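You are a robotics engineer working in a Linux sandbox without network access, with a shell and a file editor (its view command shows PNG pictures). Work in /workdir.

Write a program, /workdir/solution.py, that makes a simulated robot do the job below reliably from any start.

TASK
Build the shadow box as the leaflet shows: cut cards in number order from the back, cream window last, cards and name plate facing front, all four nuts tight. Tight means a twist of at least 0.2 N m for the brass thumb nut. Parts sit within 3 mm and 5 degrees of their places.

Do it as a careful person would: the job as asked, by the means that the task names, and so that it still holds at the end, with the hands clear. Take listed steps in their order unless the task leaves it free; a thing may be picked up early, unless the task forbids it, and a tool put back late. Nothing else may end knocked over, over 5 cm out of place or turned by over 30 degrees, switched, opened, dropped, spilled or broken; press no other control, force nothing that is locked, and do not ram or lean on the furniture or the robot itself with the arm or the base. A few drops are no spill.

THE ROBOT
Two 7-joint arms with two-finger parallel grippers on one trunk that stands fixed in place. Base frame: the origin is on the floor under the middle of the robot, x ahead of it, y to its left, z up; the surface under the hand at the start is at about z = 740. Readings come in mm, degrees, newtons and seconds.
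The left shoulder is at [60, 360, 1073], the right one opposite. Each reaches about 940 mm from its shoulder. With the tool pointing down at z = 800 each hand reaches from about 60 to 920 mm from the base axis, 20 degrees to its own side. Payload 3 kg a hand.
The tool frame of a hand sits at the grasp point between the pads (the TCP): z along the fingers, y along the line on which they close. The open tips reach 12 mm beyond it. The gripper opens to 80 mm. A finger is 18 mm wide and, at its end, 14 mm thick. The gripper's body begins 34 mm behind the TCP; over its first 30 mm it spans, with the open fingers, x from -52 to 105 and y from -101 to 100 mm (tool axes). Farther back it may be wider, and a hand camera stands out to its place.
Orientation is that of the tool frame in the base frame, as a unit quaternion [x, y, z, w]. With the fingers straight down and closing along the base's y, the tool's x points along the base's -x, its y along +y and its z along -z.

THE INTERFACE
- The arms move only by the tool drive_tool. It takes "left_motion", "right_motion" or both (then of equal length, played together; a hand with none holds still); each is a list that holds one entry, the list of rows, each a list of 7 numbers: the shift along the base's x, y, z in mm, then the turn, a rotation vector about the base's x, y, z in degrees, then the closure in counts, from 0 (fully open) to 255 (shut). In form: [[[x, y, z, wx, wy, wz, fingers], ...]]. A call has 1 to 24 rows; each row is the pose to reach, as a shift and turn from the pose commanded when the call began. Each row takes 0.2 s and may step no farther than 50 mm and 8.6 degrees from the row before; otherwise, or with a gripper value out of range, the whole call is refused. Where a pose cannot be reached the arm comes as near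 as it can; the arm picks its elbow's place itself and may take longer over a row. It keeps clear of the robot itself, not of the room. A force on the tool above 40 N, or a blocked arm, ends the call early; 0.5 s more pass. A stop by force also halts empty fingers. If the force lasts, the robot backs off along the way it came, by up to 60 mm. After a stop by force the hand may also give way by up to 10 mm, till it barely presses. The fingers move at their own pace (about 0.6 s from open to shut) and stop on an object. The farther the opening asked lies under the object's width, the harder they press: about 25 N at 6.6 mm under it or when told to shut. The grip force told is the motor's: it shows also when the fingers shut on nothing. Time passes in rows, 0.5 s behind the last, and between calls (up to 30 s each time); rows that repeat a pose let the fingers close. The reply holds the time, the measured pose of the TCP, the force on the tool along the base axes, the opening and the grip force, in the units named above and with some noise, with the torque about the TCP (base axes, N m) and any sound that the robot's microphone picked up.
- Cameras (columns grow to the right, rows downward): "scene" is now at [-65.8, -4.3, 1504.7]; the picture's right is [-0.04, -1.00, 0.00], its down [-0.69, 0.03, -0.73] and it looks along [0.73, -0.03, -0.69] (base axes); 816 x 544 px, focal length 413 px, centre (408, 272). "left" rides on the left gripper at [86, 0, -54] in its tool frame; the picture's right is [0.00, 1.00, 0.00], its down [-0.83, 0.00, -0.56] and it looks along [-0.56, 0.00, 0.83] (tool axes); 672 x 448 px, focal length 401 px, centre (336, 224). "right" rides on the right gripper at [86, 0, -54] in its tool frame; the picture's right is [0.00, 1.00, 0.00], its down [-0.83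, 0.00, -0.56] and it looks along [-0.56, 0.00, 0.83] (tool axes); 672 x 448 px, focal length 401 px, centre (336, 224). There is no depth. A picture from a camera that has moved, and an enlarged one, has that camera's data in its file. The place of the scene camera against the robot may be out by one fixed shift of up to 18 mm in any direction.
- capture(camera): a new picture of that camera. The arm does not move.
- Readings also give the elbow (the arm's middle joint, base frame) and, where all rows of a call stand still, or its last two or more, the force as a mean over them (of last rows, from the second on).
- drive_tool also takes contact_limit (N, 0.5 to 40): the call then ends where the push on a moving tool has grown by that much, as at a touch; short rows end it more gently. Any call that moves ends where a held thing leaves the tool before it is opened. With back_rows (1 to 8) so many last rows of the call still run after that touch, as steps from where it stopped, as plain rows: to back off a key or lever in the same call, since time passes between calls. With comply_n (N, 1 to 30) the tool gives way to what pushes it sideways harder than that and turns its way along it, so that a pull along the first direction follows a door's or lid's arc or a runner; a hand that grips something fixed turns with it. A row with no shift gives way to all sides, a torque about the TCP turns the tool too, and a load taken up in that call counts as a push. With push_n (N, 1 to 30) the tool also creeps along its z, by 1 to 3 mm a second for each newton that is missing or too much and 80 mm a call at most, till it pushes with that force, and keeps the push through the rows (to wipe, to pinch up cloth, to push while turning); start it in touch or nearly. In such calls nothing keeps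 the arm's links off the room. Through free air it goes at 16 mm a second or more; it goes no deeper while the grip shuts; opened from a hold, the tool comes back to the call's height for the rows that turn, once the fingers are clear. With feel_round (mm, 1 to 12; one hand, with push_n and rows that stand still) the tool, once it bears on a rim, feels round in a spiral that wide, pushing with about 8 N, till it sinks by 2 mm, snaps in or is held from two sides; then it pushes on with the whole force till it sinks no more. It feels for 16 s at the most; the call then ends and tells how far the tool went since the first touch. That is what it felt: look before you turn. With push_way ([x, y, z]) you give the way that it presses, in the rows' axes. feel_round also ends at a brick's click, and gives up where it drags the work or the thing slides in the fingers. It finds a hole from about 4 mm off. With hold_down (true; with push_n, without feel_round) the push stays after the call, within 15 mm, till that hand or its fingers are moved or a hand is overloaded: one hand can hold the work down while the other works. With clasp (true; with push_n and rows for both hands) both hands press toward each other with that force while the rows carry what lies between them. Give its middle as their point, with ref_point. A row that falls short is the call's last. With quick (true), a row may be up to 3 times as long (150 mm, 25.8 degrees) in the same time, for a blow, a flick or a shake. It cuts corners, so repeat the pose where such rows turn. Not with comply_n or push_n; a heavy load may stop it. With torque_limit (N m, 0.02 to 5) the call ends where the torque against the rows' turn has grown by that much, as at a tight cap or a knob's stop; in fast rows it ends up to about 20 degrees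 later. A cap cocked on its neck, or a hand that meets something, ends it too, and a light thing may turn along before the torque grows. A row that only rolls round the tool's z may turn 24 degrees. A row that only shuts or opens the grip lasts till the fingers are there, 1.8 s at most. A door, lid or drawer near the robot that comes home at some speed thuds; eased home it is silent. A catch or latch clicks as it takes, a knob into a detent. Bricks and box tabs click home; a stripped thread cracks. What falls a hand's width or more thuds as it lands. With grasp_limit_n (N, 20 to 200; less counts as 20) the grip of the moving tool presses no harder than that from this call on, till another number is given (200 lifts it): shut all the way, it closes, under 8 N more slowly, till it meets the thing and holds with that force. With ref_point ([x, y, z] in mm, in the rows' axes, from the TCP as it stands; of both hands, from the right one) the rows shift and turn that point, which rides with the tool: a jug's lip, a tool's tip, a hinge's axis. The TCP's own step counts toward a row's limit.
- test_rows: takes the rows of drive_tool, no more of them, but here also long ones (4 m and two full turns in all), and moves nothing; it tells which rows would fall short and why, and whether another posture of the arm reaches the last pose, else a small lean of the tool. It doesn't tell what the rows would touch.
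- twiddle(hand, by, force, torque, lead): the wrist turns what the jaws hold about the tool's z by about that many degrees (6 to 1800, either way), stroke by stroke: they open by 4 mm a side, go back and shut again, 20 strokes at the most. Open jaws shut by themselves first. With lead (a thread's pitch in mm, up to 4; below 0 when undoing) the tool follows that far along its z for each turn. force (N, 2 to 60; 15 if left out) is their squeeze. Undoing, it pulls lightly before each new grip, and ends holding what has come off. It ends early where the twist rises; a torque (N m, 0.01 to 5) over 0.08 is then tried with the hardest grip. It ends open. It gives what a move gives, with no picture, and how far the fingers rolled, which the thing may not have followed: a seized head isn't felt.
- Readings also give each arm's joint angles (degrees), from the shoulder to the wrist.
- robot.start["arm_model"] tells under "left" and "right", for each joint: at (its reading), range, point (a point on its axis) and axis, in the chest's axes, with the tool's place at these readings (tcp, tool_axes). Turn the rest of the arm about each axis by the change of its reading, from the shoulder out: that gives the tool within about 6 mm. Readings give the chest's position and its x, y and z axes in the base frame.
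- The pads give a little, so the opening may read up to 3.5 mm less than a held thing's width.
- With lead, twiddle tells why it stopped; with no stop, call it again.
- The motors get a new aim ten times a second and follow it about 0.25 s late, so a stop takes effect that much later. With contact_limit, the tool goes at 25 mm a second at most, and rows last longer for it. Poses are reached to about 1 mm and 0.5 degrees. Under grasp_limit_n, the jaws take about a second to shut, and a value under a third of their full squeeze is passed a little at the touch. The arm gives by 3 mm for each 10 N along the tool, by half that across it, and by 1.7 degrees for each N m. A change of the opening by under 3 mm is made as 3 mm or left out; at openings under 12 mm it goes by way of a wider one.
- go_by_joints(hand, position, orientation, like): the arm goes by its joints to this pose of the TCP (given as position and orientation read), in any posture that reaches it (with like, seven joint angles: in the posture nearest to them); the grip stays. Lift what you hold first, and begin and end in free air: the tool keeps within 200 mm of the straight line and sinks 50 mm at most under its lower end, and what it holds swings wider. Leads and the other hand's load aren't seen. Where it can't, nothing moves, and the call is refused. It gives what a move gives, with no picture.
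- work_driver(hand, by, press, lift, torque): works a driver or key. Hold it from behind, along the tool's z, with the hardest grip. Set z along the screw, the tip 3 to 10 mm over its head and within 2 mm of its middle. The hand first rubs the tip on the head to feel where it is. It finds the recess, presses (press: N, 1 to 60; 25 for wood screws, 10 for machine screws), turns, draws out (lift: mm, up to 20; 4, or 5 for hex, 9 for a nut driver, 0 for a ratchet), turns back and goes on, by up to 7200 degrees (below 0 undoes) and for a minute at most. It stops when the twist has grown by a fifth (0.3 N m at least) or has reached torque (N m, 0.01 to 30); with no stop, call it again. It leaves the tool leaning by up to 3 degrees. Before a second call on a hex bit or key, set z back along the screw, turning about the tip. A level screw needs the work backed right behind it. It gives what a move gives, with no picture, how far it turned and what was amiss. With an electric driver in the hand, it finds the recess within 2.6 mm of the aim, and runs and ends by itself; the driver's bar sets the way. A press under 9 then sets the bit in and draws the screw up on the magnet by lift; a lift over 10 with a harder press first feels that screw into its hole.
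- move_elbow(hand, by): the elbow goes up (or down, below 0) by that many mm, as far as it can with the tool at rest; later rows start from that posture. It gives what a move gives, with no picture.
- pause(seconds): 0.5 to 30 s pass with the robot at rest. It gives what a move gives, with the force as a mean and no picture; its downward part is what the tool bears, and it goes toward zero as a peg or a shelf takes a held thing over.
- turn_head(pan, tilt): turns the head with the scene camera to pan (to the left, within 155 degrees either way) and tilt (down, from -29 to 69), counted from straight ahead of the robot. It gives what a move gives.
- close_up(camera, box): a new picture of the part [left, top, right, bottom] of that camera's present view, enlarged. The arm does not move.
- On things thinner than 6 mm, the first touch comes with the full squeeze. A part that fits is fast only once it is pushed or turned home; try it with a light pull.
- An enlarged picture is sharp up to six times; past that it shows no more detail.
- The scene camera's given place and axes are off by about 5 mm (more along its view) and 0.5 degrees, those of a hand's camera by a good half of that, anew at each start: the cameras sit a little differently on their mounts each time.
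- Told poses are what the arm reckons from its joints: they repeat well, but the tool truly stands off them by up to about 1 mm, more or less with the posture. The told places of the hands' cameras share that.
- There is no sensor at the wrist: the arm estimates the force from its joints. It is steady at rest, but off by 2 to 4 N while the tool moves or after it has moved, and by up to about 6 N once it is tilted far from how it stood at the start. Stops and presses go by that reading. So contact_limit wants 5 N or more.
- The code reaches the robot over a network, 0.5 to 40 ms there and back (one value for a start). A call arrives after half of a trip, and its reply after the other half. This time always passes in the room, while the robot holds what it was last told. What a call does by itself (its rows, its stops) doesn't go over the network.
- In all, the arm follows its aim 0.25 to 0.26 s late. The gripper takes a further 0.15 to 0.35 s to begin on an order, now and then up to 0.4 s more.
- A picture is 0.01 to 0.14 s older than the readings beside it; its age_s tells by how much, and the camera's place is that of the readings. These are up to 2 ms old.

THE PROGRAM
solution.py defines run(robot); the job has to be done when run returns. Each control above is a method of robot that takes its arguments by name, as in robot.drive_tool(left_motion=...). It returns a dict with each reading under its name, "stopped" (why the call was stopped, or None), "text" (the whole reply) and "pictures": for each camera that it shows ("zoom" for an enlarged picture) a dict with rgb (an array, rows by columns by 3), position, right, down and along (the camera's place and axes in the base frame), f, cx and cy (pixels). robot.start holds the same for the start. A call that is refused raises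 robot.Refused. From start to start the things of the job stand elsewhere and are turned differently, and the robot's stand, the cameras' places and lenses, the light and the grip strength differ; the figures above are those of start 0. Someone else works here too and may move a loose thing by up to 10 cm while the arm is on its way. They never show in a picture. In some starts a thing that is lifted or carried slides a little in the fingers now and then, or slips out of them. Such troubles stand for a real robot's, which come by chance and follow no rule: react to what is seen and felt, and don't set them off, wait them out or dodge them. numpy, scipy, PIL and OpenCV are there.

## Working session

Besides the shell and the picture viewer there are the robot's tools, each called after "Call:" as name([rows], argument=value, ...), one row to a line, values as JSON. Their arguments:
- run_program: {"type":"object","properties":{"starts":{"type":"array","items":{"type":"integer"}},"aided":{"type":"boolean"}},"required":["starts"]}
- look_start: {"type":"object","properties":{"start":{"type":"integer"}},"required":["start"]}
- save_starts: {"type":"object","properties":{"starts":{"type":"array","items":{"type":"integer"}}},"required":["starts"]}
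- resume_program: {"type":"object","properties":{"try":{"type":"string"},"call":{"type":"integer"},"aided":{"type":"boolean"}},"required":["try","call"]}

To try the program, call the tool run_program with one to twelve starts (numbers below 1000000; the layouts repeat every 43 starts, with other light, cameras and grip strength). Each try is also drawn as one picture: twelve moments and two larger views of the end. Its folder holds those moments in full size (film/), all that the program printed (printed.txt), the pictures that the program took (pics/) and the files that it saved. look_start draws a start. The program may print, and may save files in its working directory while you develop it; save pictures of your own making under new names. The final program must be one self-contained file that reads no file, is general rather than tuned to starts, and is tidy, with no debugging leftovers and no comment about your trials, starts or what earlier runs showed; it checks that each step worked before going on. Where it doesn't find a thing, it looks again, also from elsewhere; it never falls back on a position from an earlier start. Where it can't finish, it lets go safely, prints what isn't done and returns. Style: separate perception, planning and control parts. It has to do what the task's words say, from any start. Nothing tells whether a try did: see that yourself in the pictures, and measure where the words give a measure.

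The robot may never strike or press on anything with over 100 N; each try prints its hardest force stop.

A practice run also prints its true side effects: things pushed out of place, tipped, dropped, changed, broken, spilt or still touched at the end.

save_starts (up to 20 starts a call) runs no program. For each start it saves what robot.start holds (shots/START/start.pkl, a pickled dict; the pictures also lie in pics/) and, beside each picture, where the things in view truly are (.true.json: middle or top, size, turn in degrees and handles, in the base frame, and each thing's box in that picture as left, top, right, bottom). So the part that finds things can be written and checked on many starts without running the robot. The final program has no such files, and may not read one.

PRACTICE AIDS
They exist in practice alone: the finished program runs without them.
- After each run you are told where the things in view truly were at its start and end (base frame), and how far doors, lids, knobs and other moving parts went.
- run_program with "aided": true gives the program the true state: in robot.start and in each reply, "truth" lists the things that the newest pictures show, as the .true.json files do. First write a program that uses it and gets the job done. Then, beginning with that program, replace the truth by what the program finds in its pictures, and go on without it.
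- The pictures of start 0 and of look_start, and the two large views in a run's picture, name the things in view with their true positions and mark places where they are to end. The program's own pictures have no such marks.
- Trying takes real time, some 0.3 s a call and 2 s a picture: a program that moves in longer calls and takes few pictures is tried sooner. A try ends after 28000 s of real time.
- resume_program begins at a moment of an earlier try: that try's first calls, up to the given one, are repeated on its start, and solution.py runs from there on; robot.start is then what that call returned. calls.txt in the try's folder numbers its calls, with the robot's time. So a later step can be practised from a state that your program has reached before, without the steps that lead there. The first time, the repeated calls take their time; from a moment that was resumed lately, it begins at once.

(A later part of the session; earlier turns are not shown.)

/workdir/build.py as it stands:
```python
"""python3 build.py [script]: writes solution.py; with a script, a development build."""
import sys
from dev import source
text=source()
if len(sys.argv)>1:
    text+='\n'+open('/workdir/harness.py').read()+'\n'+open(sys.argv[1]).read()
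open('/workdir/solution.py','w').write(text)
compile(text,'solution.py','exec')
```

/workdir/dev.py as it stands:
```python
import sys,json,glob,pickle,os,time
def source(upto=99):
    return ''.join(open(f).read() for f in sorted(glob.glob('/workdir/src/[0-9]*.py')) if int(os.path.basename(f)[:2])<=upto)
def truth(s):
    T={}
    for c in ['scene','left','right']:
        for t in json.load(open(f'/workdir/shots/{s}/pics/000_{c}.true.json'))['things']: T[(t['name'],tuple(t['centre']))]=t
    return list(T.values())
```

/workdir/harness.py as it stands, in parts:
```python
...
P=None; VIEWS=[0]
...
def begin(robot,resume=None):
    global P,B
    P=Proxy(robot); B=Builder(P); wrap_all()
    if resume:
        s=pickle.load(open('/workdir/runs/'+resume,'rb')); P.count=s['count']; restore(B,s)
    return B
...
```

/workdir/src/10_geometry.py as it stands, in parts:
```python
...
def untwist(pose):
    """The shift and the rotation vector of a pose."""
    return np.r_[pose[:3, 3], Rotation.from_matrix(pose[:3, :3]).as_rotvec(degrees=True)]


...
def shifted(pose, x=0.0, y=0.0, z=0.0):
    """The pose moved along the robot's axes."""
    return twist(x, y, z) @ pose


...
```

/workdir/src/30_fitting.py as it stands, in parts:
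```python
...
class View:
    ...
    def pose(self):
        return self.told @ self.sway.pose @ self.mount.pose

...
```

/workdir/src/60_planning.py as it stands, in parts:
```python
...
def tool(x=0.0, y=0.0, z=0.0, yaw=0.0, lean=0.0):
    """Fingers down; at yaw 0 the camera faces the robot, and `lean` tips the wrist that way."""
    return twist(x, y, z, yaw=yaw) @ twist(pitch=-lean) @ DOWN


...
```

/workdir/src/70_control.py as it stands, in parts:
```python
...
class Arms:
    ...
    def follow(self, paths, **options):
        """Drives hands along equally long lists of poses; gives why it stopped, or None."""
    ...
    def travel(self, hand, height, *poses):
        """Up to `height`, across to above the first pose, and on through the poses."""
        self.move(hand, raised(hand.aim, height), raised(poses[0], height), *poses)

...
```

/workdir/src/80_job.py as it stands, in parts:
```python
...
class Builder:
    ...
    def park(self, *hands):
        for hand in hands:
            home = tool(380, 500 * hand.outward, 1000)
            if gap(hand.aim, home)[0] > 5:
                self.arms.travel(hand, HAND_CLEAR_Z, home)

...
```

View /tmp/a.png

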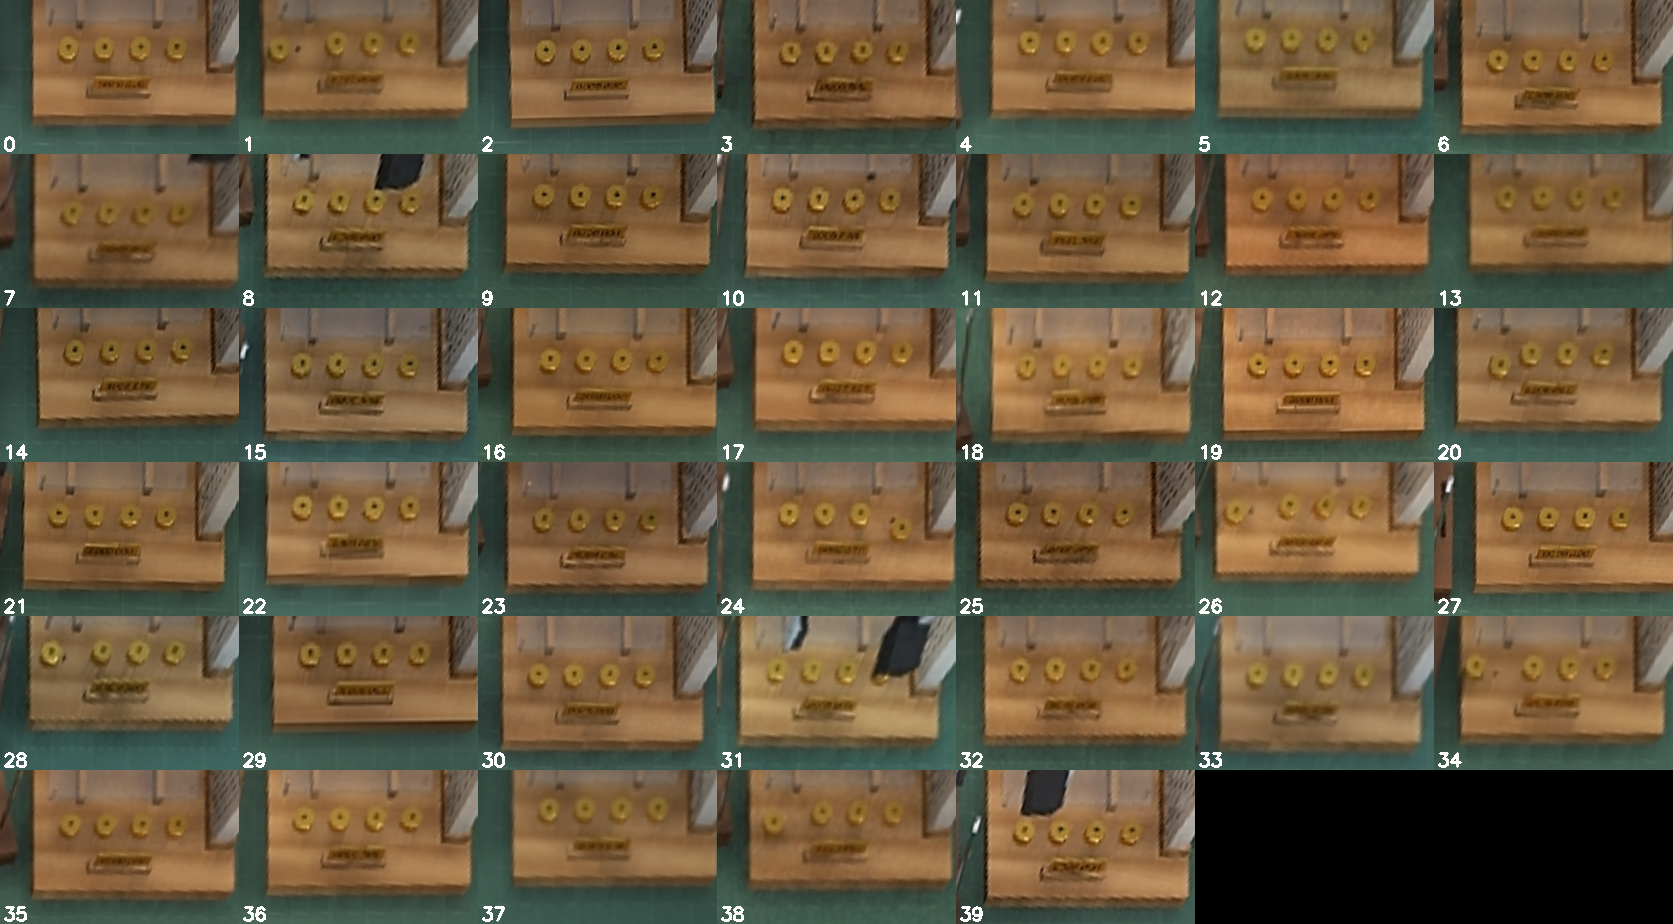

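```bash
cd /workdir; cat > d2.py <<'EOF'
def run(robot):
    b=begin(robot,'010_start26/mark_s1.pkl'); a=b.arms; h=a.left
    b.park(a.right)
    a.travel(h,950,tool(540,-190,1000,-90))
    p0=h.aim
    def sweep(d,n):
        for i in range(n):
            a.follow({h:[shifted(h.aim,*d)]})
            print((h.aim-p0)[:3,3],(h.pose-p0)[:3,3],untwist(h.pose@inv(p0))[3:],P.last['left_joint angles'],h.force)
    sweep((.2,0,0),14); sweep((-.2,0,0),14); sweep((0,.2,0),14); sweep((0,-.2,0),14); sweep((0,0,-.5),20)
    print('same pose from different sides')
    for d in [(5,0,0),(-5,0,0),(0,5,0),(0,-5,0),(0,0,5),(0,0,-5),(0,0,20),(0,0,0),(0,0,0)]:
        a.follow({h:[shifted(p0,*d)]*2+[p0]*2})
        print(d,(h.pose-p0)[:3,3],untwist(h.pose@inv(p0))[3:],P.last['left_joint angles'],h.force)
EOF
python3 build.py d2.py
```

```text
(no output)
```

Call:
resume_program(try="010_start26", call=96, aided=true)

```text
start 26: the program ran to its end; ended at 225 s after 87 calls; force stops 0; side effects: none; picture: runs/011_start26/film.png
truly, at the start (base frame, mm): shadow box base middle [664.0, -204.0, 814.0], turned -171.0 degrees; grooved side middle [665.0, -28.0, 808.0], turned 90.0 degrees; grooved side middle [665.0, -569.0, 814.0], turned -90.0 degrees; blue cut card middle [737.0, 87.0, 807.0], turned -90.0 degrees; yellow cut card middle [572.0, 87.0, 807.0], turned -90.0 degrees; purple cut card middle [667.0, 87.0, 807.0], turned -90.0 degrees; teal cut card middle [785.0, 87.0, 807.0], turned -90.0 degrees; beige cut card middle [620.0, 87.0, 807.0], turned -90.0 degrees; brown cut card middle [714.0, 87.0, 807.0], turned -90.0 degrees; red cut card middle [549.0, 87.0, 807.0], turned -90.0 degrees; white cut card middle [643.0, 87.0, 807.0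], turned -90.0 degrees; pink cut card middle [761.0, 87.0, 807.0], turned -90.0 degrees; green cut card middle [596.0, 87.0, 808.0], turned -90.0 degrees; cream window card middle [690.0, 87.0, 808.0], turned -90.0 degrees; clear top plate middle [713.0, -438.0, 784.0], turned -90.0 degrees; brass name plate middle [560.0, -438.0, 769.0], turned -90.0 degrees
truly, at the end (base frame, mm): shadow box base middle [506.0, -190.0, 814.0], turned -90.0 degrees; grooved side middle [513.0, -106.0, 818.0], turned 90.0 degrees; grooved side middle [513.0, -274.0, 818.0], turned -90.0 degrees; blue cut card middle [737.0, 87.0, 807.0], turned -90.0 degrees; yellow cut card middle [572.0, 87.0, 807.0], turned -90.0 degrees; purple cut card middle [667.0, 87.0, 807.0], turned -90.0 degrees; teal cut card middle [785.0, 87.0, 807.0], turned -90.0 degrees; beige cut card middle [620.0, 87.0, 807.0], turned -90.0 degrees; brown cut card middle [714.0, 87.0, 807.0], turned -90.0 degrees; red cut card middle [549.0, 87.0, 807.0], turned -90.0 degrees; white cut card middle [643.0, 87.0, 807.0], turned -90.0 degrees; pink cut card middle [761.0, 87.0, 807.0], turned -90.0 degrees; green cut card middle [596.0, 87.0, 808.0], turned -90.0 degrees; cream window card middle [690.0, 87.0, 808.0], turned -90.0 degrees; clear top plate middle [713.0, -438.0, 784.0], turned -90.0 degrees; brass name plate middle [560.0, -438.0, 769.0], turned -90.0 degrees
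.1, -17.1, 69.0, -32.5] [-0.1 -0.1  1. ]
[ 0.   0.  -4.5] [-0.05 -0.35 -3.95] [ 0.16 -0.16  0.08] [31.3, 39.7, 25.1, 75.1, -17.1, 69.0, -32.5] [-0.1 -0.1  1. ]
[ 0.  0. -5.] [-0.15 -0.45 -5.05] [ 0.16 -0.16  0.08] [31.3, 39.7, 25.1, 75.2, -17.1, 68.9, -32.5] [-0.1  0.4  1.3]
[ 0.   0.  -5.5] [-0.25 -0.45 -4.95] [ 0.16 -0.16  0.08] [31.3, 39.7, 25.1, 75.2, -17.1, 68.9, -32.5] [-0.1  0.3  1.4]
[ 0.  0. -6.] [-0.15 -0.35 -6.35] [ 0.16 -0.16  0.08] [31.3, 39.8, 25.0, 75.3, -17.1, 68.7, -32.5] [ 0.1 -0.3  1.7]
[ 0.   0.  -6.5] [-0.25 -0.35 -6.25] [ 0.16 -0.16  0.08] [31.3, 39.8, 25.0, 75.3, -17.1, 68.8, -32.5] [ 0.  -0.3  1.7]
[ 0.  0. -7.] [-0.25 -0.45 -7.05] [ 0.16 -0.16  0.08] [31.3, 39.8, 25.0, 75.4, -17.1, 68.6, -32.5] [ 0.1 -0.1  1.7]
[ 0.   0.  -7.5] [-0.25 -0.45 -6.95] [ 0.16 -0.16  0.08] [31.3, 39.8, 25.0, 75.4, -17.1, 68.6, -32.5] [ 0.  -0.2  1.7]
[ 0.  0. -8.] [-0.15 -0.35 -8.15] [ 0.16 -0.16  0.08] [31.3, 39.8, 25.0, 75.5, -17.2, 68.5, -32.4] [ 0.1 -0.4  1.9]
[ 0.   0.  -8.5] [-0.15 -0.35 -8.05] [ 0.16 -0.16  0.08] [31.3, 39.8, 25.0, 75.5, -17.2, 68.5, -32.5] [ 0.1 -0.4  1.9]
[ 0.  0. -9.] [-0.25 -0.25 -9.05] [ 0.16 -0.16  0.08] [31.3, 39.9, 25.0, 75.5, -17.2, 68.4, -32.4] [-0.3 -0.6  2.3]
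[ 0.   0.  -9.5] [-0.25 -0.25 -8.95] [ 0.16 -0.16  0.08] [31.3, 39.9, 25.0, 75.5, -17.2, 68.4, -32.4] [-0.3 -0.6  2.4]
[  0.   0. -10.] [ -0.45  -0.45 -10.25] [ 0.16 -0.16  0.08] [31.3, 39.9, 25.0, 75.6, -17.2, 68.3, -32.4] [-0.8 -0.9  2.7]
same pose from different sides
(5, 0, 0) [ 0.05 -0.25  0.45] [ 0.16 -0.16  0.08] [31.3, 39.5, 25.1, 74.8, -17.0, 69.5, -32.6] [-0.5  0.5  1.6]
(-5, 0, 0) [-0.45 -0.15 -0.05] [ 0.16  0.   -0.  ] [31.3, 39.4, 25.1, 74.9, -16.9, 69.4, -32.6] [-0.6  0.6  1.6]
(0, 5, 0) [ 0.05 -0.15 -0.05] [ 0.16 -0.    0.08] [31.3, 39.5, 25.1, 74.8, -16.9, 69.5, -32.6] [-0.8  1.2  1.9]
(0, -5, 0) [-0.15 -0.05 -0.35] [ 0.16 -0.    0.08] [31.3, 39.5, 25.0, 74.9, -16.9, 69.4, -32.6] [ 0.2 -0.5  1.5]
(0, 0, 5) [ 0.05 -0.25  0.05] [ 0.16 -0.    0.08] [31.4, 39.5, 25.0, 74.8, -16.9, 69.5, -32.6] [-0.5 -0.7  0.6]
(0, 0, -5) [-0.35 -0.15  0.25] [ 0.16 -0.16  0.08] [31.4, 39.4, 25.0, 74.8, -16.9, 69.5, -32.6] [-1.6  0.   0.9]
(0, 0, 20) [-0.25 -0.15  0.55] [ 0.16 -0.16  0.08] [31.4, 39.4, 24.9, 74.8, -16.8, 69.5, -32.7] [-0.6 -1.8  1. ]
(0, 0, 0) [-0.25 -0.15  0.65] [ 0.16 -0.16  0.08] [31.4, 39.4, 24.9, 74.8, -16.8, 69.5, -32.7] [-0.5 -1.9  1.1]
(0, 0, 0) [-0.25 -0.15  0.55] [ 0.16 -0.16  0.08] [31.4, 39.4, 24.9, 74.8, -16.8, 69.5, -32.7] [-0.6 -1.9  1.2]
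```

```bash
cd /workdir; head -66 runs/011_start26/printed.txt
```

```text
[0.2 0.  0. ] [-0.45 -0.15  0.25] [ 0.16 -0.16  0.08] [31.2, 39.4, 25.2, 74.9, -17.0, 69.4, -32.6] [ 1.8 -1.4 -0.6]
[0.4 0.  0. ] [ 0.55 -0.15  0.25] [ 0.16 -0.16  0.08] [31.3, 39.6, 25.1, 74.6, -17.0, 69.6, -32.7] [ 1.8 -1.1 -0.8]
[0.6 0.  0. ] [ 0.55 -0.15  0.15] [ 0.16 -0.16  0.08] [31.3, 39.6, 25.1, 74.7, -17.0, 69.6, -32.6] [ 1.8 -1.  -0.9]
[0.8 0.  0. ] [ 0.55 -0.15  0.15] [ 0.16 -0.16  0.08] [31.3, 39.6, 25.1, 74.7, -17.0, 69.6, -32.6] [ 1.9 -1.1 -0.9]
[1. 0. 0.] [ 0.55 -0.15  0.15] [ 0.16 -0.16  0.08] [31.3, 39.6, 25.1, 74.7, -17.0, 69.6, -32.6] [ 1.8 -1.  -0.8]
[1.2 0.  0. ] [ 0.55 -0.15  0.15] [ 0.16 -0.16  0.08] [31.3, 39.6, 25.1, 74.7, -17.0, 69.6, -32.6] [ 1.8 -1.  -0.9]
[1.4 0.  0. ] [ 1.65 -0.25  0.25] [ 0.16 -0.16  0.08] [31.3, 39.8, 25.1, 74.3, -17.0, 69.7, -32.7] [ 1.9 -1.  -0.3]
[1.6 0.  0. ] [ 1.65 -0.25  0.25] [ 0.16 -0.16  0.08] [31.3, 39.7, 25.1, 74.4, -17.0, 69.7, -32.7] [ 1.8 -1.  -0.3]
[1.8 0.  0. ] [ 1.65 -0.25  0.25] [ 0.16 -0.16  0.08] [31.3, 39.7, 25.1, 74.4, -17.0, 69.7, -32.7] [ 1.8 -1.1 -0.3]
[2. 0. 0.] [ 1.65 -0.25  0.25] [ 0.16 -0.16  0.08] [31.3, 39.7, 25.1, 74.4, -17.0, 69.7, -32.7] [ 1.8 -1.  -0.2]
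[2.2 0.  0. ] [ 1.65 -0.25  0.25] [ 0.16 -0.16  0.08] [31.3, 39.7, 25.1, 74.4, -17.0, 69.7, -32.7] [ 1.8 -1.  -0.2]
[2.4 0.  0. ] [ 2.55 -0.55  0.35] [ 0.16 -0.16  0.08] [31.3, 39.9, 25.1, 74.1, -17.1, 69.8, -32.8] [ 1.7 -0.9 -1.1]
[2.6 0.  0. ] [ 2.55 -0.65  0.35] [ 0.16 -0.16  0.08] [31.3, 39.9, 25.1, 74.1, -17.1, 69.8, -32.8] [ 1.6 -1.  -1.1]
[2.8 0.  0. ] [ 2.55 -0.55  0.35] [ 0.16 -0.16  0.08] [31.3, 39.9, 25.1, 74.1, -17.1, 69.8, -32.8] [ 1.7 -0.9 -1.1]
[2.6 0.  0. ] [ 2.55 -0.65  0.35] [ 0.16 -0.16  0.08] [31.3, 39.9, 25.1, 74.1, -17.1, 69.8, -32.8] [ 1.7 -1.  -1. ]
[2.4 0.  0. ] [ 2.55 -0.55  0.35] [ 0.16 -0.16  0.08] [31.3, 39.9, 25.1, 74.1, -17.1, 69.8, -32.8] [ 1.7 -1.1 -1.1]
[2.2 0.  0. ] [ 2.55 -0.65  0.35] [ 0.16 -0.16  0.08] [31.3, 39.9, 25.1, 74.1, -17.1, 69.8, -32.8] [ 1.7 -1.1 -1. ]
[2. 0. 0.] [ 1.55 -0.25  0.15] [ 0.16 -0.16  0.08] [31.3, 39.7, 25.1, 74.4, -17.0, 69.7, -32.7] [ 1.8 -1.2 -1.6]
[1.8 0.  0. ] [ 1.55 -0.25  0.15] [ 0.16 -0.16  0.08] [31.3, 39.7, 25.1, 74.4, -17.0, 69.7, -32.7] [ 1.8 -1.2 -1.6]
[1.6 0.  0. ] [ 1.55 -0.25  0.15] [ 0.16 -0.16  0.08] [31.3, 39.7, 25.1, 74.4, -17.0, 69.7, -32.7] [ 1.8 -1.3 -1.6]
[1.4 0.  0. ] [ 1.55 -0.25  0.15] [ 0.16 -0.16  0.08] [31.3, 39.7, 25.1, 74.4, -17.0, 69.7, -32.7] [ 1.7 -1.2 -1.6]
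[1.2 0.  0. ] [ 1.55 -0.25  0.15] [ 0.16 -0.16  0.08] [31.3, 39.7, 25.1, 74.4, -17.0, 69.7, -32.7] [ 1.8 -1.3 -1.6]
[1. 0. 0.] [ 0.55 -0.15  0.05] [ 0.16 -0.16  0.08] [31.3, 39.6, 25.1, 74.7, -17.0, 69.6, -32.6] [ 1.8 -1.4 -1.4]
[0.8 0.  0. ] [ 0.65 -0.15  0.05] [ 0.16 -0.16  0.08] [31.3, 39.6, 25.1, 74.7, -17.0, 69.6, -32.6] [ 1.7 -1.3 -1.4]
[0.6 0.  0. ] [ 0.65 -0.15  0.05] [ 0.16 -0.16  0.08] [31.3, 39.6, 25.1, 74.7, -17.0, 69.6, -32.6] [ 1.7 -1.3 -1.3]
[0.4 0.  0. ] [ 0.65 -0.15  0.05] [ 0.16 -0.16  0.08] [31.3, 39.6, 25.1, 74.7, -17.0, 69.6, -32.6] [ 1.8 -1.3 -1.3]
[0.2 0.  0. ] [ 0.65 -0.15  0.05] [ 0.16 -0.16  0.08] [31.3, 39.6, 25.1, 74.7, -17.0, 69.6, -32.6] [ 1.7 -1.4 -1.2]
[0. 0. 0.] [-0.45 -0.05  0.15] [ 0.16 -0.16  0.08] [31.3, 39.4, 25.2, 75.0, -17.0, 69.4, -32.6] [ 1.7 -1.5 -1.1]
[0.  0.2 0. ] [-0.35 -0.15  0.05] [ 0.16 -0.16  0.08] [31.3, 39.4, 25.2, 75.0, -17.0, 69.4, -32.6] [ 1.6 -1.4 -1.1]
[0.  0.4 0. ] [-0.35 -0.15 -0.05] [ 0.16 -0.16  0.08] [31.3, 39.4, 25.2, 75.0, -17.0, 69.4, -32.6] [ 1.8 -1.4 -1. ]
[0.  0.6 0. ] [-0.35 -0.15  0.05] [ 0.16 -0.16  0.08] [31.3, 39.4, 25.2, 75.0, -17.0, 69.4, -32.6] [ 1.5 -1.5 -1.1]
[0.  0.8 0. ] [-0.25  0.85  0.35] [ 0.16 -0.16  0.08] [31.1, 39.2, 25.2, 75.2, -16.9, 69.3, -32.6] [ 1.2 -1.5 -0.8]
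[0. 1. 0.] [-0.25  0.75  0.25] [ 0.16 -0.16  0.08] [31.1, 39.3, 25.2, 75.2, -16.9, 69.3, -32.6] [ 1.1 -1.5 -0.9]
[0.  1.2 0. ] [-0.25  0.75  0.25] [ 0.16 -0.16  0.08] [31.1, 39.3, 25.2, 75.2, -16.9, 69.3, -32.6] [ 1.1 -1.4 -0.8]
[0.  1.4 0. ] [-0.25  0.75  0.25] [ 0.16 -0.16  0.08] [31.1, 39.3, 25.2, 75.2, -16.9, 69.3, -32.6] [ 1.  -1.5 -0.7]
[0.  1.6 0. ] [-0.25  0.75  0.25] [ 0.16 -0.16  0.08] [31.1, 39.3, 25.2, 75.2, -16.9, 69.3, -32.6] [ 1.1 -1.6 -0.9]
[0.  1.8 0. ] [-0.35  1.85  0.35] [ 0.16 -0.16  0.08] [31.0, 39.1, 25.2, 75.5, -16.9, 69.2, -32.7] [ 0.6 -1.5 -0.3]
[0. 2. 0.] [-0.35  1.75  0.25] [ 0.16 -0.16  0.08] [31.0, 39.1, 25.2, 75.5, -16.9, 69.2, -32.7] [ 0.5 -1.7 -0.2]
[0.  2.2 0. ] [-0.35  1.75  0.25] [ 0.16 -0.16  0.08] [31.0, 39.1, 25.2, 75.5, -16.9, 69.2, -32.7] [ 0.5 -1.6 -0.3]
[0.  2.4 0. ] [-0.35  1.75  0.25] [ 0.16 -0.16  0.08] [31.0, 39.1, 25.2, 75.5, -16.9, 69.2, -32.7] [ 0.5 -1.5 -0.2]
[0.  2.6 0. ] [-0.35  1.75  0.25] [ 0.16 -0.16  0.08] [31.0, 39.1, 25.2, 75.5, -16.9, 69.2, -32.7] [ 0.6 -1.6 -0.4]
[0.  2.8 0. ] [0.05 2.95 0.35] [-0.   -0.16  0.08] [30.9, 38.9, 25.2, 75.7, -16.9, 69.1, -32.7] [-0.4 -1.3 -0.1]
[0.  2.6 0. ] [-0.05  2.95  0.25] [ 0.16 -0.16  0.08] [30.9, 39.0, 25.2, 75.7, -16.9, 69.1, -32.7] [-0.4 -1.4  0. ]
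[0.  2.4 0. ] [-0.45  1.65  0.05] [ 0.16  0.   -0.  ] [31.0, 39.1, 25.2, 75.5, -16.9, 69.2, -32.7] [-0.4 -0.8  0.2]
[0.  2.2 0. ] [-0.25  1.65  0.15] [ 0.16 -0.16  0.08] [31.0, 39.1, 25.2, 75.5, -16.9, 69.2, -32.7] [-0.4 -0.8  0.3]
[0. 2. 0.] [-0.25  1.65  0.25] [ 0.16 -0.16  0.08] [31.0, 39.1, 25.2, 75.5, -16.9, 69.2, -32.7] [-0.4 -0.8  0.2]
[0.  1.8 0. ] [-0.35  1.65  0.15] [ 0.16 -0.16  0.08] [31.0, 39.1, 25.2, 75.5, -16.9, 69.2, -32.7] [-0.5 -0.8  0.3]
[0.  1.6 0. ] [-0.35  1.65  0.15] [ 0.16 -0.16  0.08] [31.0, 39.1, 25.2, 75.5, -16.9, 69.2, -32.7] [-0.4 -0.8  0.3]
[0.  1.4 0. ] [-0.35  0.95  0.05] [ 0.16 -0.    0.08] [31.2, 39.3, 25.2, 75.2, -16.9, 69.3, -32.6] [-0.1 -0.4  0.4]
[0.  1.2 0. ] [-0.25  0.95  0.15] [ 0.16 -0.16  0.08] [31.1, 39.2, 25.2, 75.2, -16.9, 69.3, -32.6] [-0.2 -0.4  0.4]
[0. 1. 0.] [-0.25  0.95  0.25] [ 0.16 -0.16  0.08] [31.1, 39.2, 25.2, 75.2, -16.9, 69.3, -32.6] [-0.1 -0.4  0.3]
[0.  0.8 0. ] [-0.25  0.95  0.15] [ 0.16 -0.16  0.08] [31.1, 39.2, 25.2, 75.2, -16.9, 69.3, -32.6] [-0.1 -0.5  0.4]
[0.  0.6 0. ] [-0.25  0.95  0.15] [ 0.16 -0.16  0.08] [31.1, 39.2, 25.2, 75.2, -16.9, 69.3, -32.6] [-0.2 -0.4  0.4]
[0.  0.4 0. ] [-0.25  0.95  0.15] [ 0.16 -0.16  0.08] [31.1, 39.2, 25.2, 75.2, -16.9, 69.3, -32.6] [-0.1 -0.4  0.2]
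[0.  0.2 0. ] [-0.65 -0.05  0.15] [ 0.16 -0.16  0.08] [31.3, 39.4, 25.2, 75.0, -17.0, 69.4, -32.6] [-0.3 -0.4  0.8]
[0. 0. 0.] [-0.65 -0.05  0.25] [ 0.16 -0.16  0.08] [31.3, 39.4, 25.2, 75.0, -17.0, 69.4, -32.6] [-0.3 -0.4  0.8]
[ 0.   0.  -0.5] [-0.65 -0.05  0.25] [ 0.16 -0.16  0.08] [31.3, 39.4, 25.2, 75.0, -17.0, 69.4, -32.6] [-0.3 -0.5  0.9]
[ 0.  0. -1.] [-0.55 -0.15 -0.95] [ 0.16 -0.16  0.08] [31.3, 39.4, 25.1, 75.1, -17.0, 69.3, -32.5] [-0.2 -0.4  0.5]
[ 0.   0.  -1.5] [-0.55 -0.15 -0.85] [ 0.16 -0.16  0.08] [31.3, 39.4, 25.1, 75.1, -17.0, 69.3, -32.5] [-0.3 -0.4  0.6]
[ 0.  0. -2.] [-0.15 -0.45 -2.25] [ 0.16 -0.16  0.08] [31.3, 39.6, 25.1, 75.0, -17.0, 69.2, -32.6] [-0.1 -0.5  0.4]
[ 0.   0.  -2.5] [-0.15 -0.45 -2.15] [ 0.16 -0.16  0.08] [31.3, 39.6, 25.1, 75.0, -17.0, 69.2, -32.6] [-0.1 -0.4  0.4]
[ 0.  0. -3.] [-0.15 -0.15 -3.15] [ 0.16 -0.16  0.08] [31.3, 39.6, 25.1, 75.1, -17.1, 69.1, -32.5] [-0.2 -0.4  0.9]
[ 0.   0.  -3.5] [-0.15 -0.25 -3.05] [ 0.16 -0.16  0.08] [31.3, 39.6, 25.1, 75.1, -17.1, 69.1, -32.5] [-0.3 -0.5  0.8]
[ 0.  0. -4.] [-0.05 -0.35 -4.05] [ 0.16 -0.16  0.08] [31.3, 39.7, 25.1, 75.1, -17.1, 69.0, -32.5] [-0.1 -0.1  1. ]
[ 0.   0.  -4.5] [-0.05 -0.35 -3.95] [ 0.16 -0.16  0.08] [31.3, 39.7, 25.1, 75.1, -17.1, 69.0, -32.5] [-0.1 -0.1  1. ]
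[ 0.  0. -5.] [-0.15 -0.45 -5.05] [ 0.16 -0.16  0.08] [31.3, 39.7, 25.1, 75.2, -17.1, 68.9, -32.5] [-0.1  0.4  1.3]
```

```bash
cd /workdir && ls && wc -l src/*.py && cat src/00_head.py src/10_geometry.py src/20_parts.py
```

```text
__pycache__
build.py
d1.py
d2.py
dev.py
dims.py
dims2.py
dims3.py
geo.py
harness.py
kin.py
lib0.py
lib1.py
mont.py
pics
runs
shots
solution.py
src
start0
t_col.py
t_disc.py
t_find.py
t_tray.py
tab.py
   14 src/00_head.py
  137 src/10_geometry.py
  133 src/20_parts.py
  217 src/30_fitting.py
   86 src/40_finding.py
  189 src/50_bench.py
  150 src/60_planning.py
  129 src/70_control.py
  166 src/80_job.py
 1221 total
"""Builds the paper-cut shadow box with two arms."""

import functools
import itertools
import math
from dataclasses import dataclass

import cv2
import numpy as np
from numpy.linalg import inv, norm
from scipy.ndimage import gaussian_filter1d
from scipy.optimize import linear_sum_assignment
from scipy.spatial.transform import Rotation

# ======================================================================================
# Geometry: poses are 4 x 4 matrices, lengths are mm and angles are degrees
# ======================================================================================


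def twist(x=0.0, y=0.0, z=0.0, roll=0.0, pitch=0.0, yaw=0.0):
    """The pose made of a shift and a rotation vector."""
    pose = np.eye(4)
    pose[:3, :3] = Rotation.from_rotvec([roll, pitch, yaw], degrees=True).as_matrix()
    pose[:3, 3] = x, y, z
    return pose


def untwist(pose):
    """The shift and the rotation vector of a pose."""
    return np.r_[pose[:3, 3], Rotation.from_matrix(pose[:3, :3]).as_rotvec(degrees=True)]


def apply(pose, points):
    return np.asarray(points, float) @ pose[:3, :3].T + pose[:3, 3]


def shifted(pose, x=0.0, y=0.0, z=0.0):
    """The pose moved along the robot's axes."""
    return twist(x, y, z) @ pose


def raised(pose, height):
    """The pose lifted to at least that height."""
    return shifted(pose, z=max(0.0, height - pose[2, 3]))


def heading(pose):
    return math.degrees(math.atan2(pose[1, 0], pose[0, 0]))


def upright(pose):
    """The pose with its place and heading, but without its tilt."""
    return twist(*pose[:3, 3], yaw=heading(pose))


def wrap(angle):
    return (angle + 180.0) % 360.0 - 180.0


def gap(a, b):
    """Distance and angle between two poses."""
    step = untwist(inv(a) @ b)
    return norm(step[:3]), norm(step[3:])


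def between(a, b, step=None, count=None):
    """Poses on the straight way from `a` to `b`, at most `step` mm and 7 degrees apart."""
    distance, angle = gap(a, b)
    count = count or max(1, math.ceil(distance / step), math.ceil(angle / 7))
    whole = untwist(inv(a) @ b)
    return [a @ twist(*whole * (i + 1) / count) for i in range(count)]


def unit(vectors):
    return vectors / np.maximum(norm(vectors, axis=-1, keepdims=True), 1e-9)


class Shape:
    """Sample points on the edges of a thing, and the solid blocks that hide what is behind."""

    def __init__(self, spacing=3.0):
        self.spacing = spacing
        self.points = np.zeros((0, 3))
        self.tangents = np.zeros((0, 3))
        self.bulges = np.zeros(0)
        self.blocks = []

    def _add(self, points, tangents, bulge=0.0):
        self.points = np.vstack([self.points, points])
        self.tangents = np.vstack([self.tangents, np.broadcast_to(tangents, points.shape)])
        self.bulges = np.r_[self.bulges, np.broadcast_to(bulge, len(points))]
        return self

    def line(self, a, b, bulge=0.0):
        a, b = np.array(a, float), np.array(b, float)
        count = max(1, round(norm(b - a) / self.spacing))
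        along = (np.arange(count) + 0.5) / count
        return self._add(a + along[:, None] * (b - a), unit(b - a), bulge)

    def path(self, *corners):
        for a, b in zip(corners, corners[1:]):
            self.line(a, b)
        return self

    def rectangle(self, xs, ys, z):
        (x0, x1), (y0, y1) = xs, ys
        return self.path((x0, y0, z), (x1, y0, z), (x1, y1, z), (x0, y1, z), (x0, y0, z))

    def ring(self, x, y, z, radius, count=16):
        angle = np.arange(count) * 2 * np.pi / count
        cos, sin, zero = np.cos(angle), np.sin(angle), np.zeros(count)
        return self._add(np.c_[cos, sin, zero] * radius + (x, y, z), np.c_[-sin, cos, zero])

    def post(self, x, y, zs, radius):
        """The two outlines of an upright cylinder, which depend on the point of view."""
        for bulge in (radius, -radius):
            self.line((x, y, zs[0]), (x, y, zs[1]), bulge)
        return self

    def solid(self, xs, ys, zs):
        self.blocks.append((np.eye(4), np.array([xs, ys, zs], float).T))
        return self

    def slab(self, xs, ys, zs):
        """A solid block with its top and upright edges."""
        for x, y in itertools.product(xs, ys):
            self.line((x, y, zs[0]), (x, y, zs[1]))
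        return self.rectangle(xs, ys, zs[1]).solid(xs, ys, zs)

    def include(self, other, pose):
        self.blocks += [(pose @ frame, bounds) for frame, bounds in other.blocks]
        return self._add(apply(pose, other.points), other.tangents @ pose[:3, :3].T, other.bulges)


class Body:
    """A pose being estimated: `expected` is the guess and `slack` its spread in six axes."""

    def __init__(self, shape, pose, slack=None):
        self.shape = shape
        self.pose = self.expected = pose
        self.slack = None if slack is None else np.array(slack, float)

    def expect(self, pose, slack):
        self.pose = self.expected = pose
        self.slack = np.array(slack, float)
        return self

    def blocks(self):
        return [(self.pose @ frame, bounds) for frame, bounds in self.shape.blocks]


# ======================================================================================
# The kit: each shape has x to the back, y to the left and its origin at the bottom
# ======================================================================================

TABLE_Z = 740.0
TABLE = Body(Shape(), twist(z=TABLE_Z))

RODS = [(62.0, 87.0), (62.0, -87.0), (-62.0, 87.0), (-62.0, -87.0)]
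BASE_TOP = 22.0
ROD_TOP = 149.0
SIDE_HEIGHT = 112.0
SIDE_MIDDLE = -3.0
GROOVES = [55.0 - 11.0 * k for k in range(11)]
CARD_EDGE = 77.0
CARD_SHOULDER = 98.5
CARD_HEIGHT = 110.6
NAME_HEIGHT = 22.0
PLATE_THICKNESS = 5.0
KNOB_TOP = 28.3
NUT_HEIGHT = 10.0
RACK_TOP = 26.0
POCKET = twist(-1.5, -115.0, 12.0)

# The cards from the back: name, place of the numbered tab, and colour.
CARDS = [("blue card 1", 52, (70, 115, 165)), ("yellow card 2", 0, (170, 140, 35)),
         ("purple card 3", -52, (100, 70, 145)), ("teal card 4", 26, (25, 100, 105)),
         ("beige card 5", -26, (165, 150, 120)), ("brown card 6", 52, (70, 42, 28)),
         ("red card 7", 0, (150, 40, 35)), ("white card 8", -52, (175, 170, 165)),
         ("pink card 9", 26, (165, 85, 120)), ("green card 10", -26, (50, 115, 45)),
         ("cream window", None, (170, 160, 140))]
CARD_NAMES = [name for name, _, _ in CARDS]

# Where the parts are kept in the rack and in the tray.
RACK_SLOTS = [twist(-118.0 + 23.6 * i, 0.0, 12.0) for i in range(len(CARDS))]
RACK_SIDE = POCKET @ twist(y=-SIDE_MIDDLE)
TRAY_SIDE = twist(-48.0, -134.0, 18.0, yaw=180)
TRAY_PLATE = twist(z=30.0)
TRAY_NAME = twist(-153.5, 0.0, 18.3)
TRAY_NUTS = [twist(-103.7, y, 20.2) for y in (66.0, 20.0, -26.0, -72.0)]

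# Where they go on the base.
BOX_SIDES = [twist(0.0, 87.0, BASE_TOP), twist(0.0, -87.0, BASE_TOP, yaw=180)]
BOX_CARDS = [twist(x, 0.0, BASE_TOP) for x in GROOVES]
BOX_NAME = twist(-84.0, 0.0, 14.0)
BOX_PLATE = twist(z=BASE_TOP + SIDE_HEIGHT)
BOX_NUTS = [twist(x, y, BASE_TOP + SIDE_HEIGHT + PLATE_THICKNESS) for x, y in RODS]


def slot_shape():
    return Shape(3).rectangle((-87, -81), (-37, 37), BASE_TOP)


def base_shape():
    xs, ys = (-96, 80), (-103, 103)
    shape = Shape(5).slab(xs, ys, (0, BASE_TOP)).rectangle(xs, ys, 0.3)
    for x, y in RODS:
        shape.post(x, y, (BASE_TOP + 2, ROD_TOP - 1), 3).ring(x, y, ROD_TOP, 2, 8)
    return shape.include(slot_shape(), np.eye(4))


def side_shape():
    top = SIDE_HEIGHT
    shape = Shape(3).solid((-75, 75), (-9, 9), (0, top)).solid((-75, 75), (-15, 0), (0, top - 8))
    shape.path((-59, -15, top), (-75, -15, top), (-75, 9, top), (75, 9, top), (75, -15, top),
               (59, -15, top))
    shape.path((-75, -15, 0), (-75, 9, 0), (75, 9, 0), (75, -15, 0))
    for x, y in itertools.product((-75, 75), (-15, 9)):
        shape.line((x, y, 0), (x, y, top))
    for x in (-62, 62):
        shape.ring(x, 0, top, 3.5)
    for x in GROOVES:
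        shape.path((x - 4, -15, top), (x - 4, -9, top), (x + 4, -9, top), (x + 4, -15, top))
    return shape


def crest_shape(tab):
    """The top edge of a card, with its tab."""
    shape = Shape(3)
    if tab is None:
        for x in (-0.75, 0.75):
            shape.line((x, -CARD_EDGE, CARD_HEIGHT), (x, CARD_EDGE, CARD_HEIGHT))
        return shape
    for x in (-0.75, 0.75):
        shape.line((x, -CARD_EDGE, CARD_SHOULDER), (x, tab - 11, CARD_SHOULDER))
        shape.line((x, tab + 11, CARD_SHOULDER), (x, CARD_EDGE, CARD_SHOULDER))
        shape.line((x, tab - 8, CARD_HEIGHT), (x, tab + 8, CARD_HEIGHT))
    for x, y in itertools.product((-0.75, 0.75), (tab - 11, tab + 11)):
        shape.line((x, y, CARD_SHOULDER + 1), (x, y, CARD_HEIGHT - 2))
    return shape.solid((-0.75, 0.75), (tab - 11, tab + 11), (CARD_SHOULDER - 1, CARD_HEIGHT))


def card_shape(tab):
    shape = crest_shape(tab)
    height = CARD_HEIGHT if tab is None else CARD_SHOULDER
    for x, y in itertools.product((-0.75, 0.75), (-CARD_EDGE, CARD_EDGE)):
        shape.line((x, y, 0), (x, y, height))
    shape.line((-0.75, -CARD_EDGE, 0), (-0.75, CARD_EDGE, 0))
    return shape.solid((-0.75, 0.75), (-CARD_EDGE, CARD_EDGE), (0, height))


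def name_shape():
    xs, ys = (-1.6, 1.6), (-35, 35)
    return Shape(2).slab(xs, ys, (0, NAME_HEIGHT)).rectangle(xs, ys, 0)


def plate_shape():
    shape = Shape(4).rectangle((-75, 75), (-96, 96), PLATE_THICKNESS)
    for x, y in RODS:
        shape.ring(x, y, PLATE_THICKNESS, 3.5, 12)
    shape.ring(0, 0, KNOB_TOP, 9, 24).ring(0, 0, KNOB_TOP - 2, 11, 24).post(0, 0, (16, 26), 11)
    return shape.solid((-7.5, 7.5), (-7.5, 7.5), (PLATE_THICKNESS, KNOB_TOP))


def nut_shape():
    shape = Shape(1.5).ring(0, 0, NUT_HEIGHT, 12.2, 32).ring(0, 0, NUT_HEIGHT, 3, 12)
    return shape.post(0, 0, (1, NUT_HEIGHT - 1), 12.8).solid((-8, 8), (-8, 8), (0, NUT_HEIGHT))


def rack_shape():
    xs, ys = (-133, 133), (-137, 93.5)
    shape = Shape(5).slab(xs, ys, (0, RACK_TOP)).rectangle(xs, ys, 0.3)
    return shape.rectangle((-77.5, 74.5), (-128, -102), RACK_TOP)


def tray_shape():
    xs, ys = (-180, 84), (-153, 109)
    shape = Shape(5).slab(xs, ys, (0, 18)).rectangle(xs, ys, 0.3)
    for y in (-50, 50):
        shape.rectangle((-70, 70), (y - 4.8, y + 4.8), 30)
    shape.slab((-160, -146), (-41, 41), (18, 26))
    return shape.solid((-129, 33), (-149, -113), (18, 26))
```

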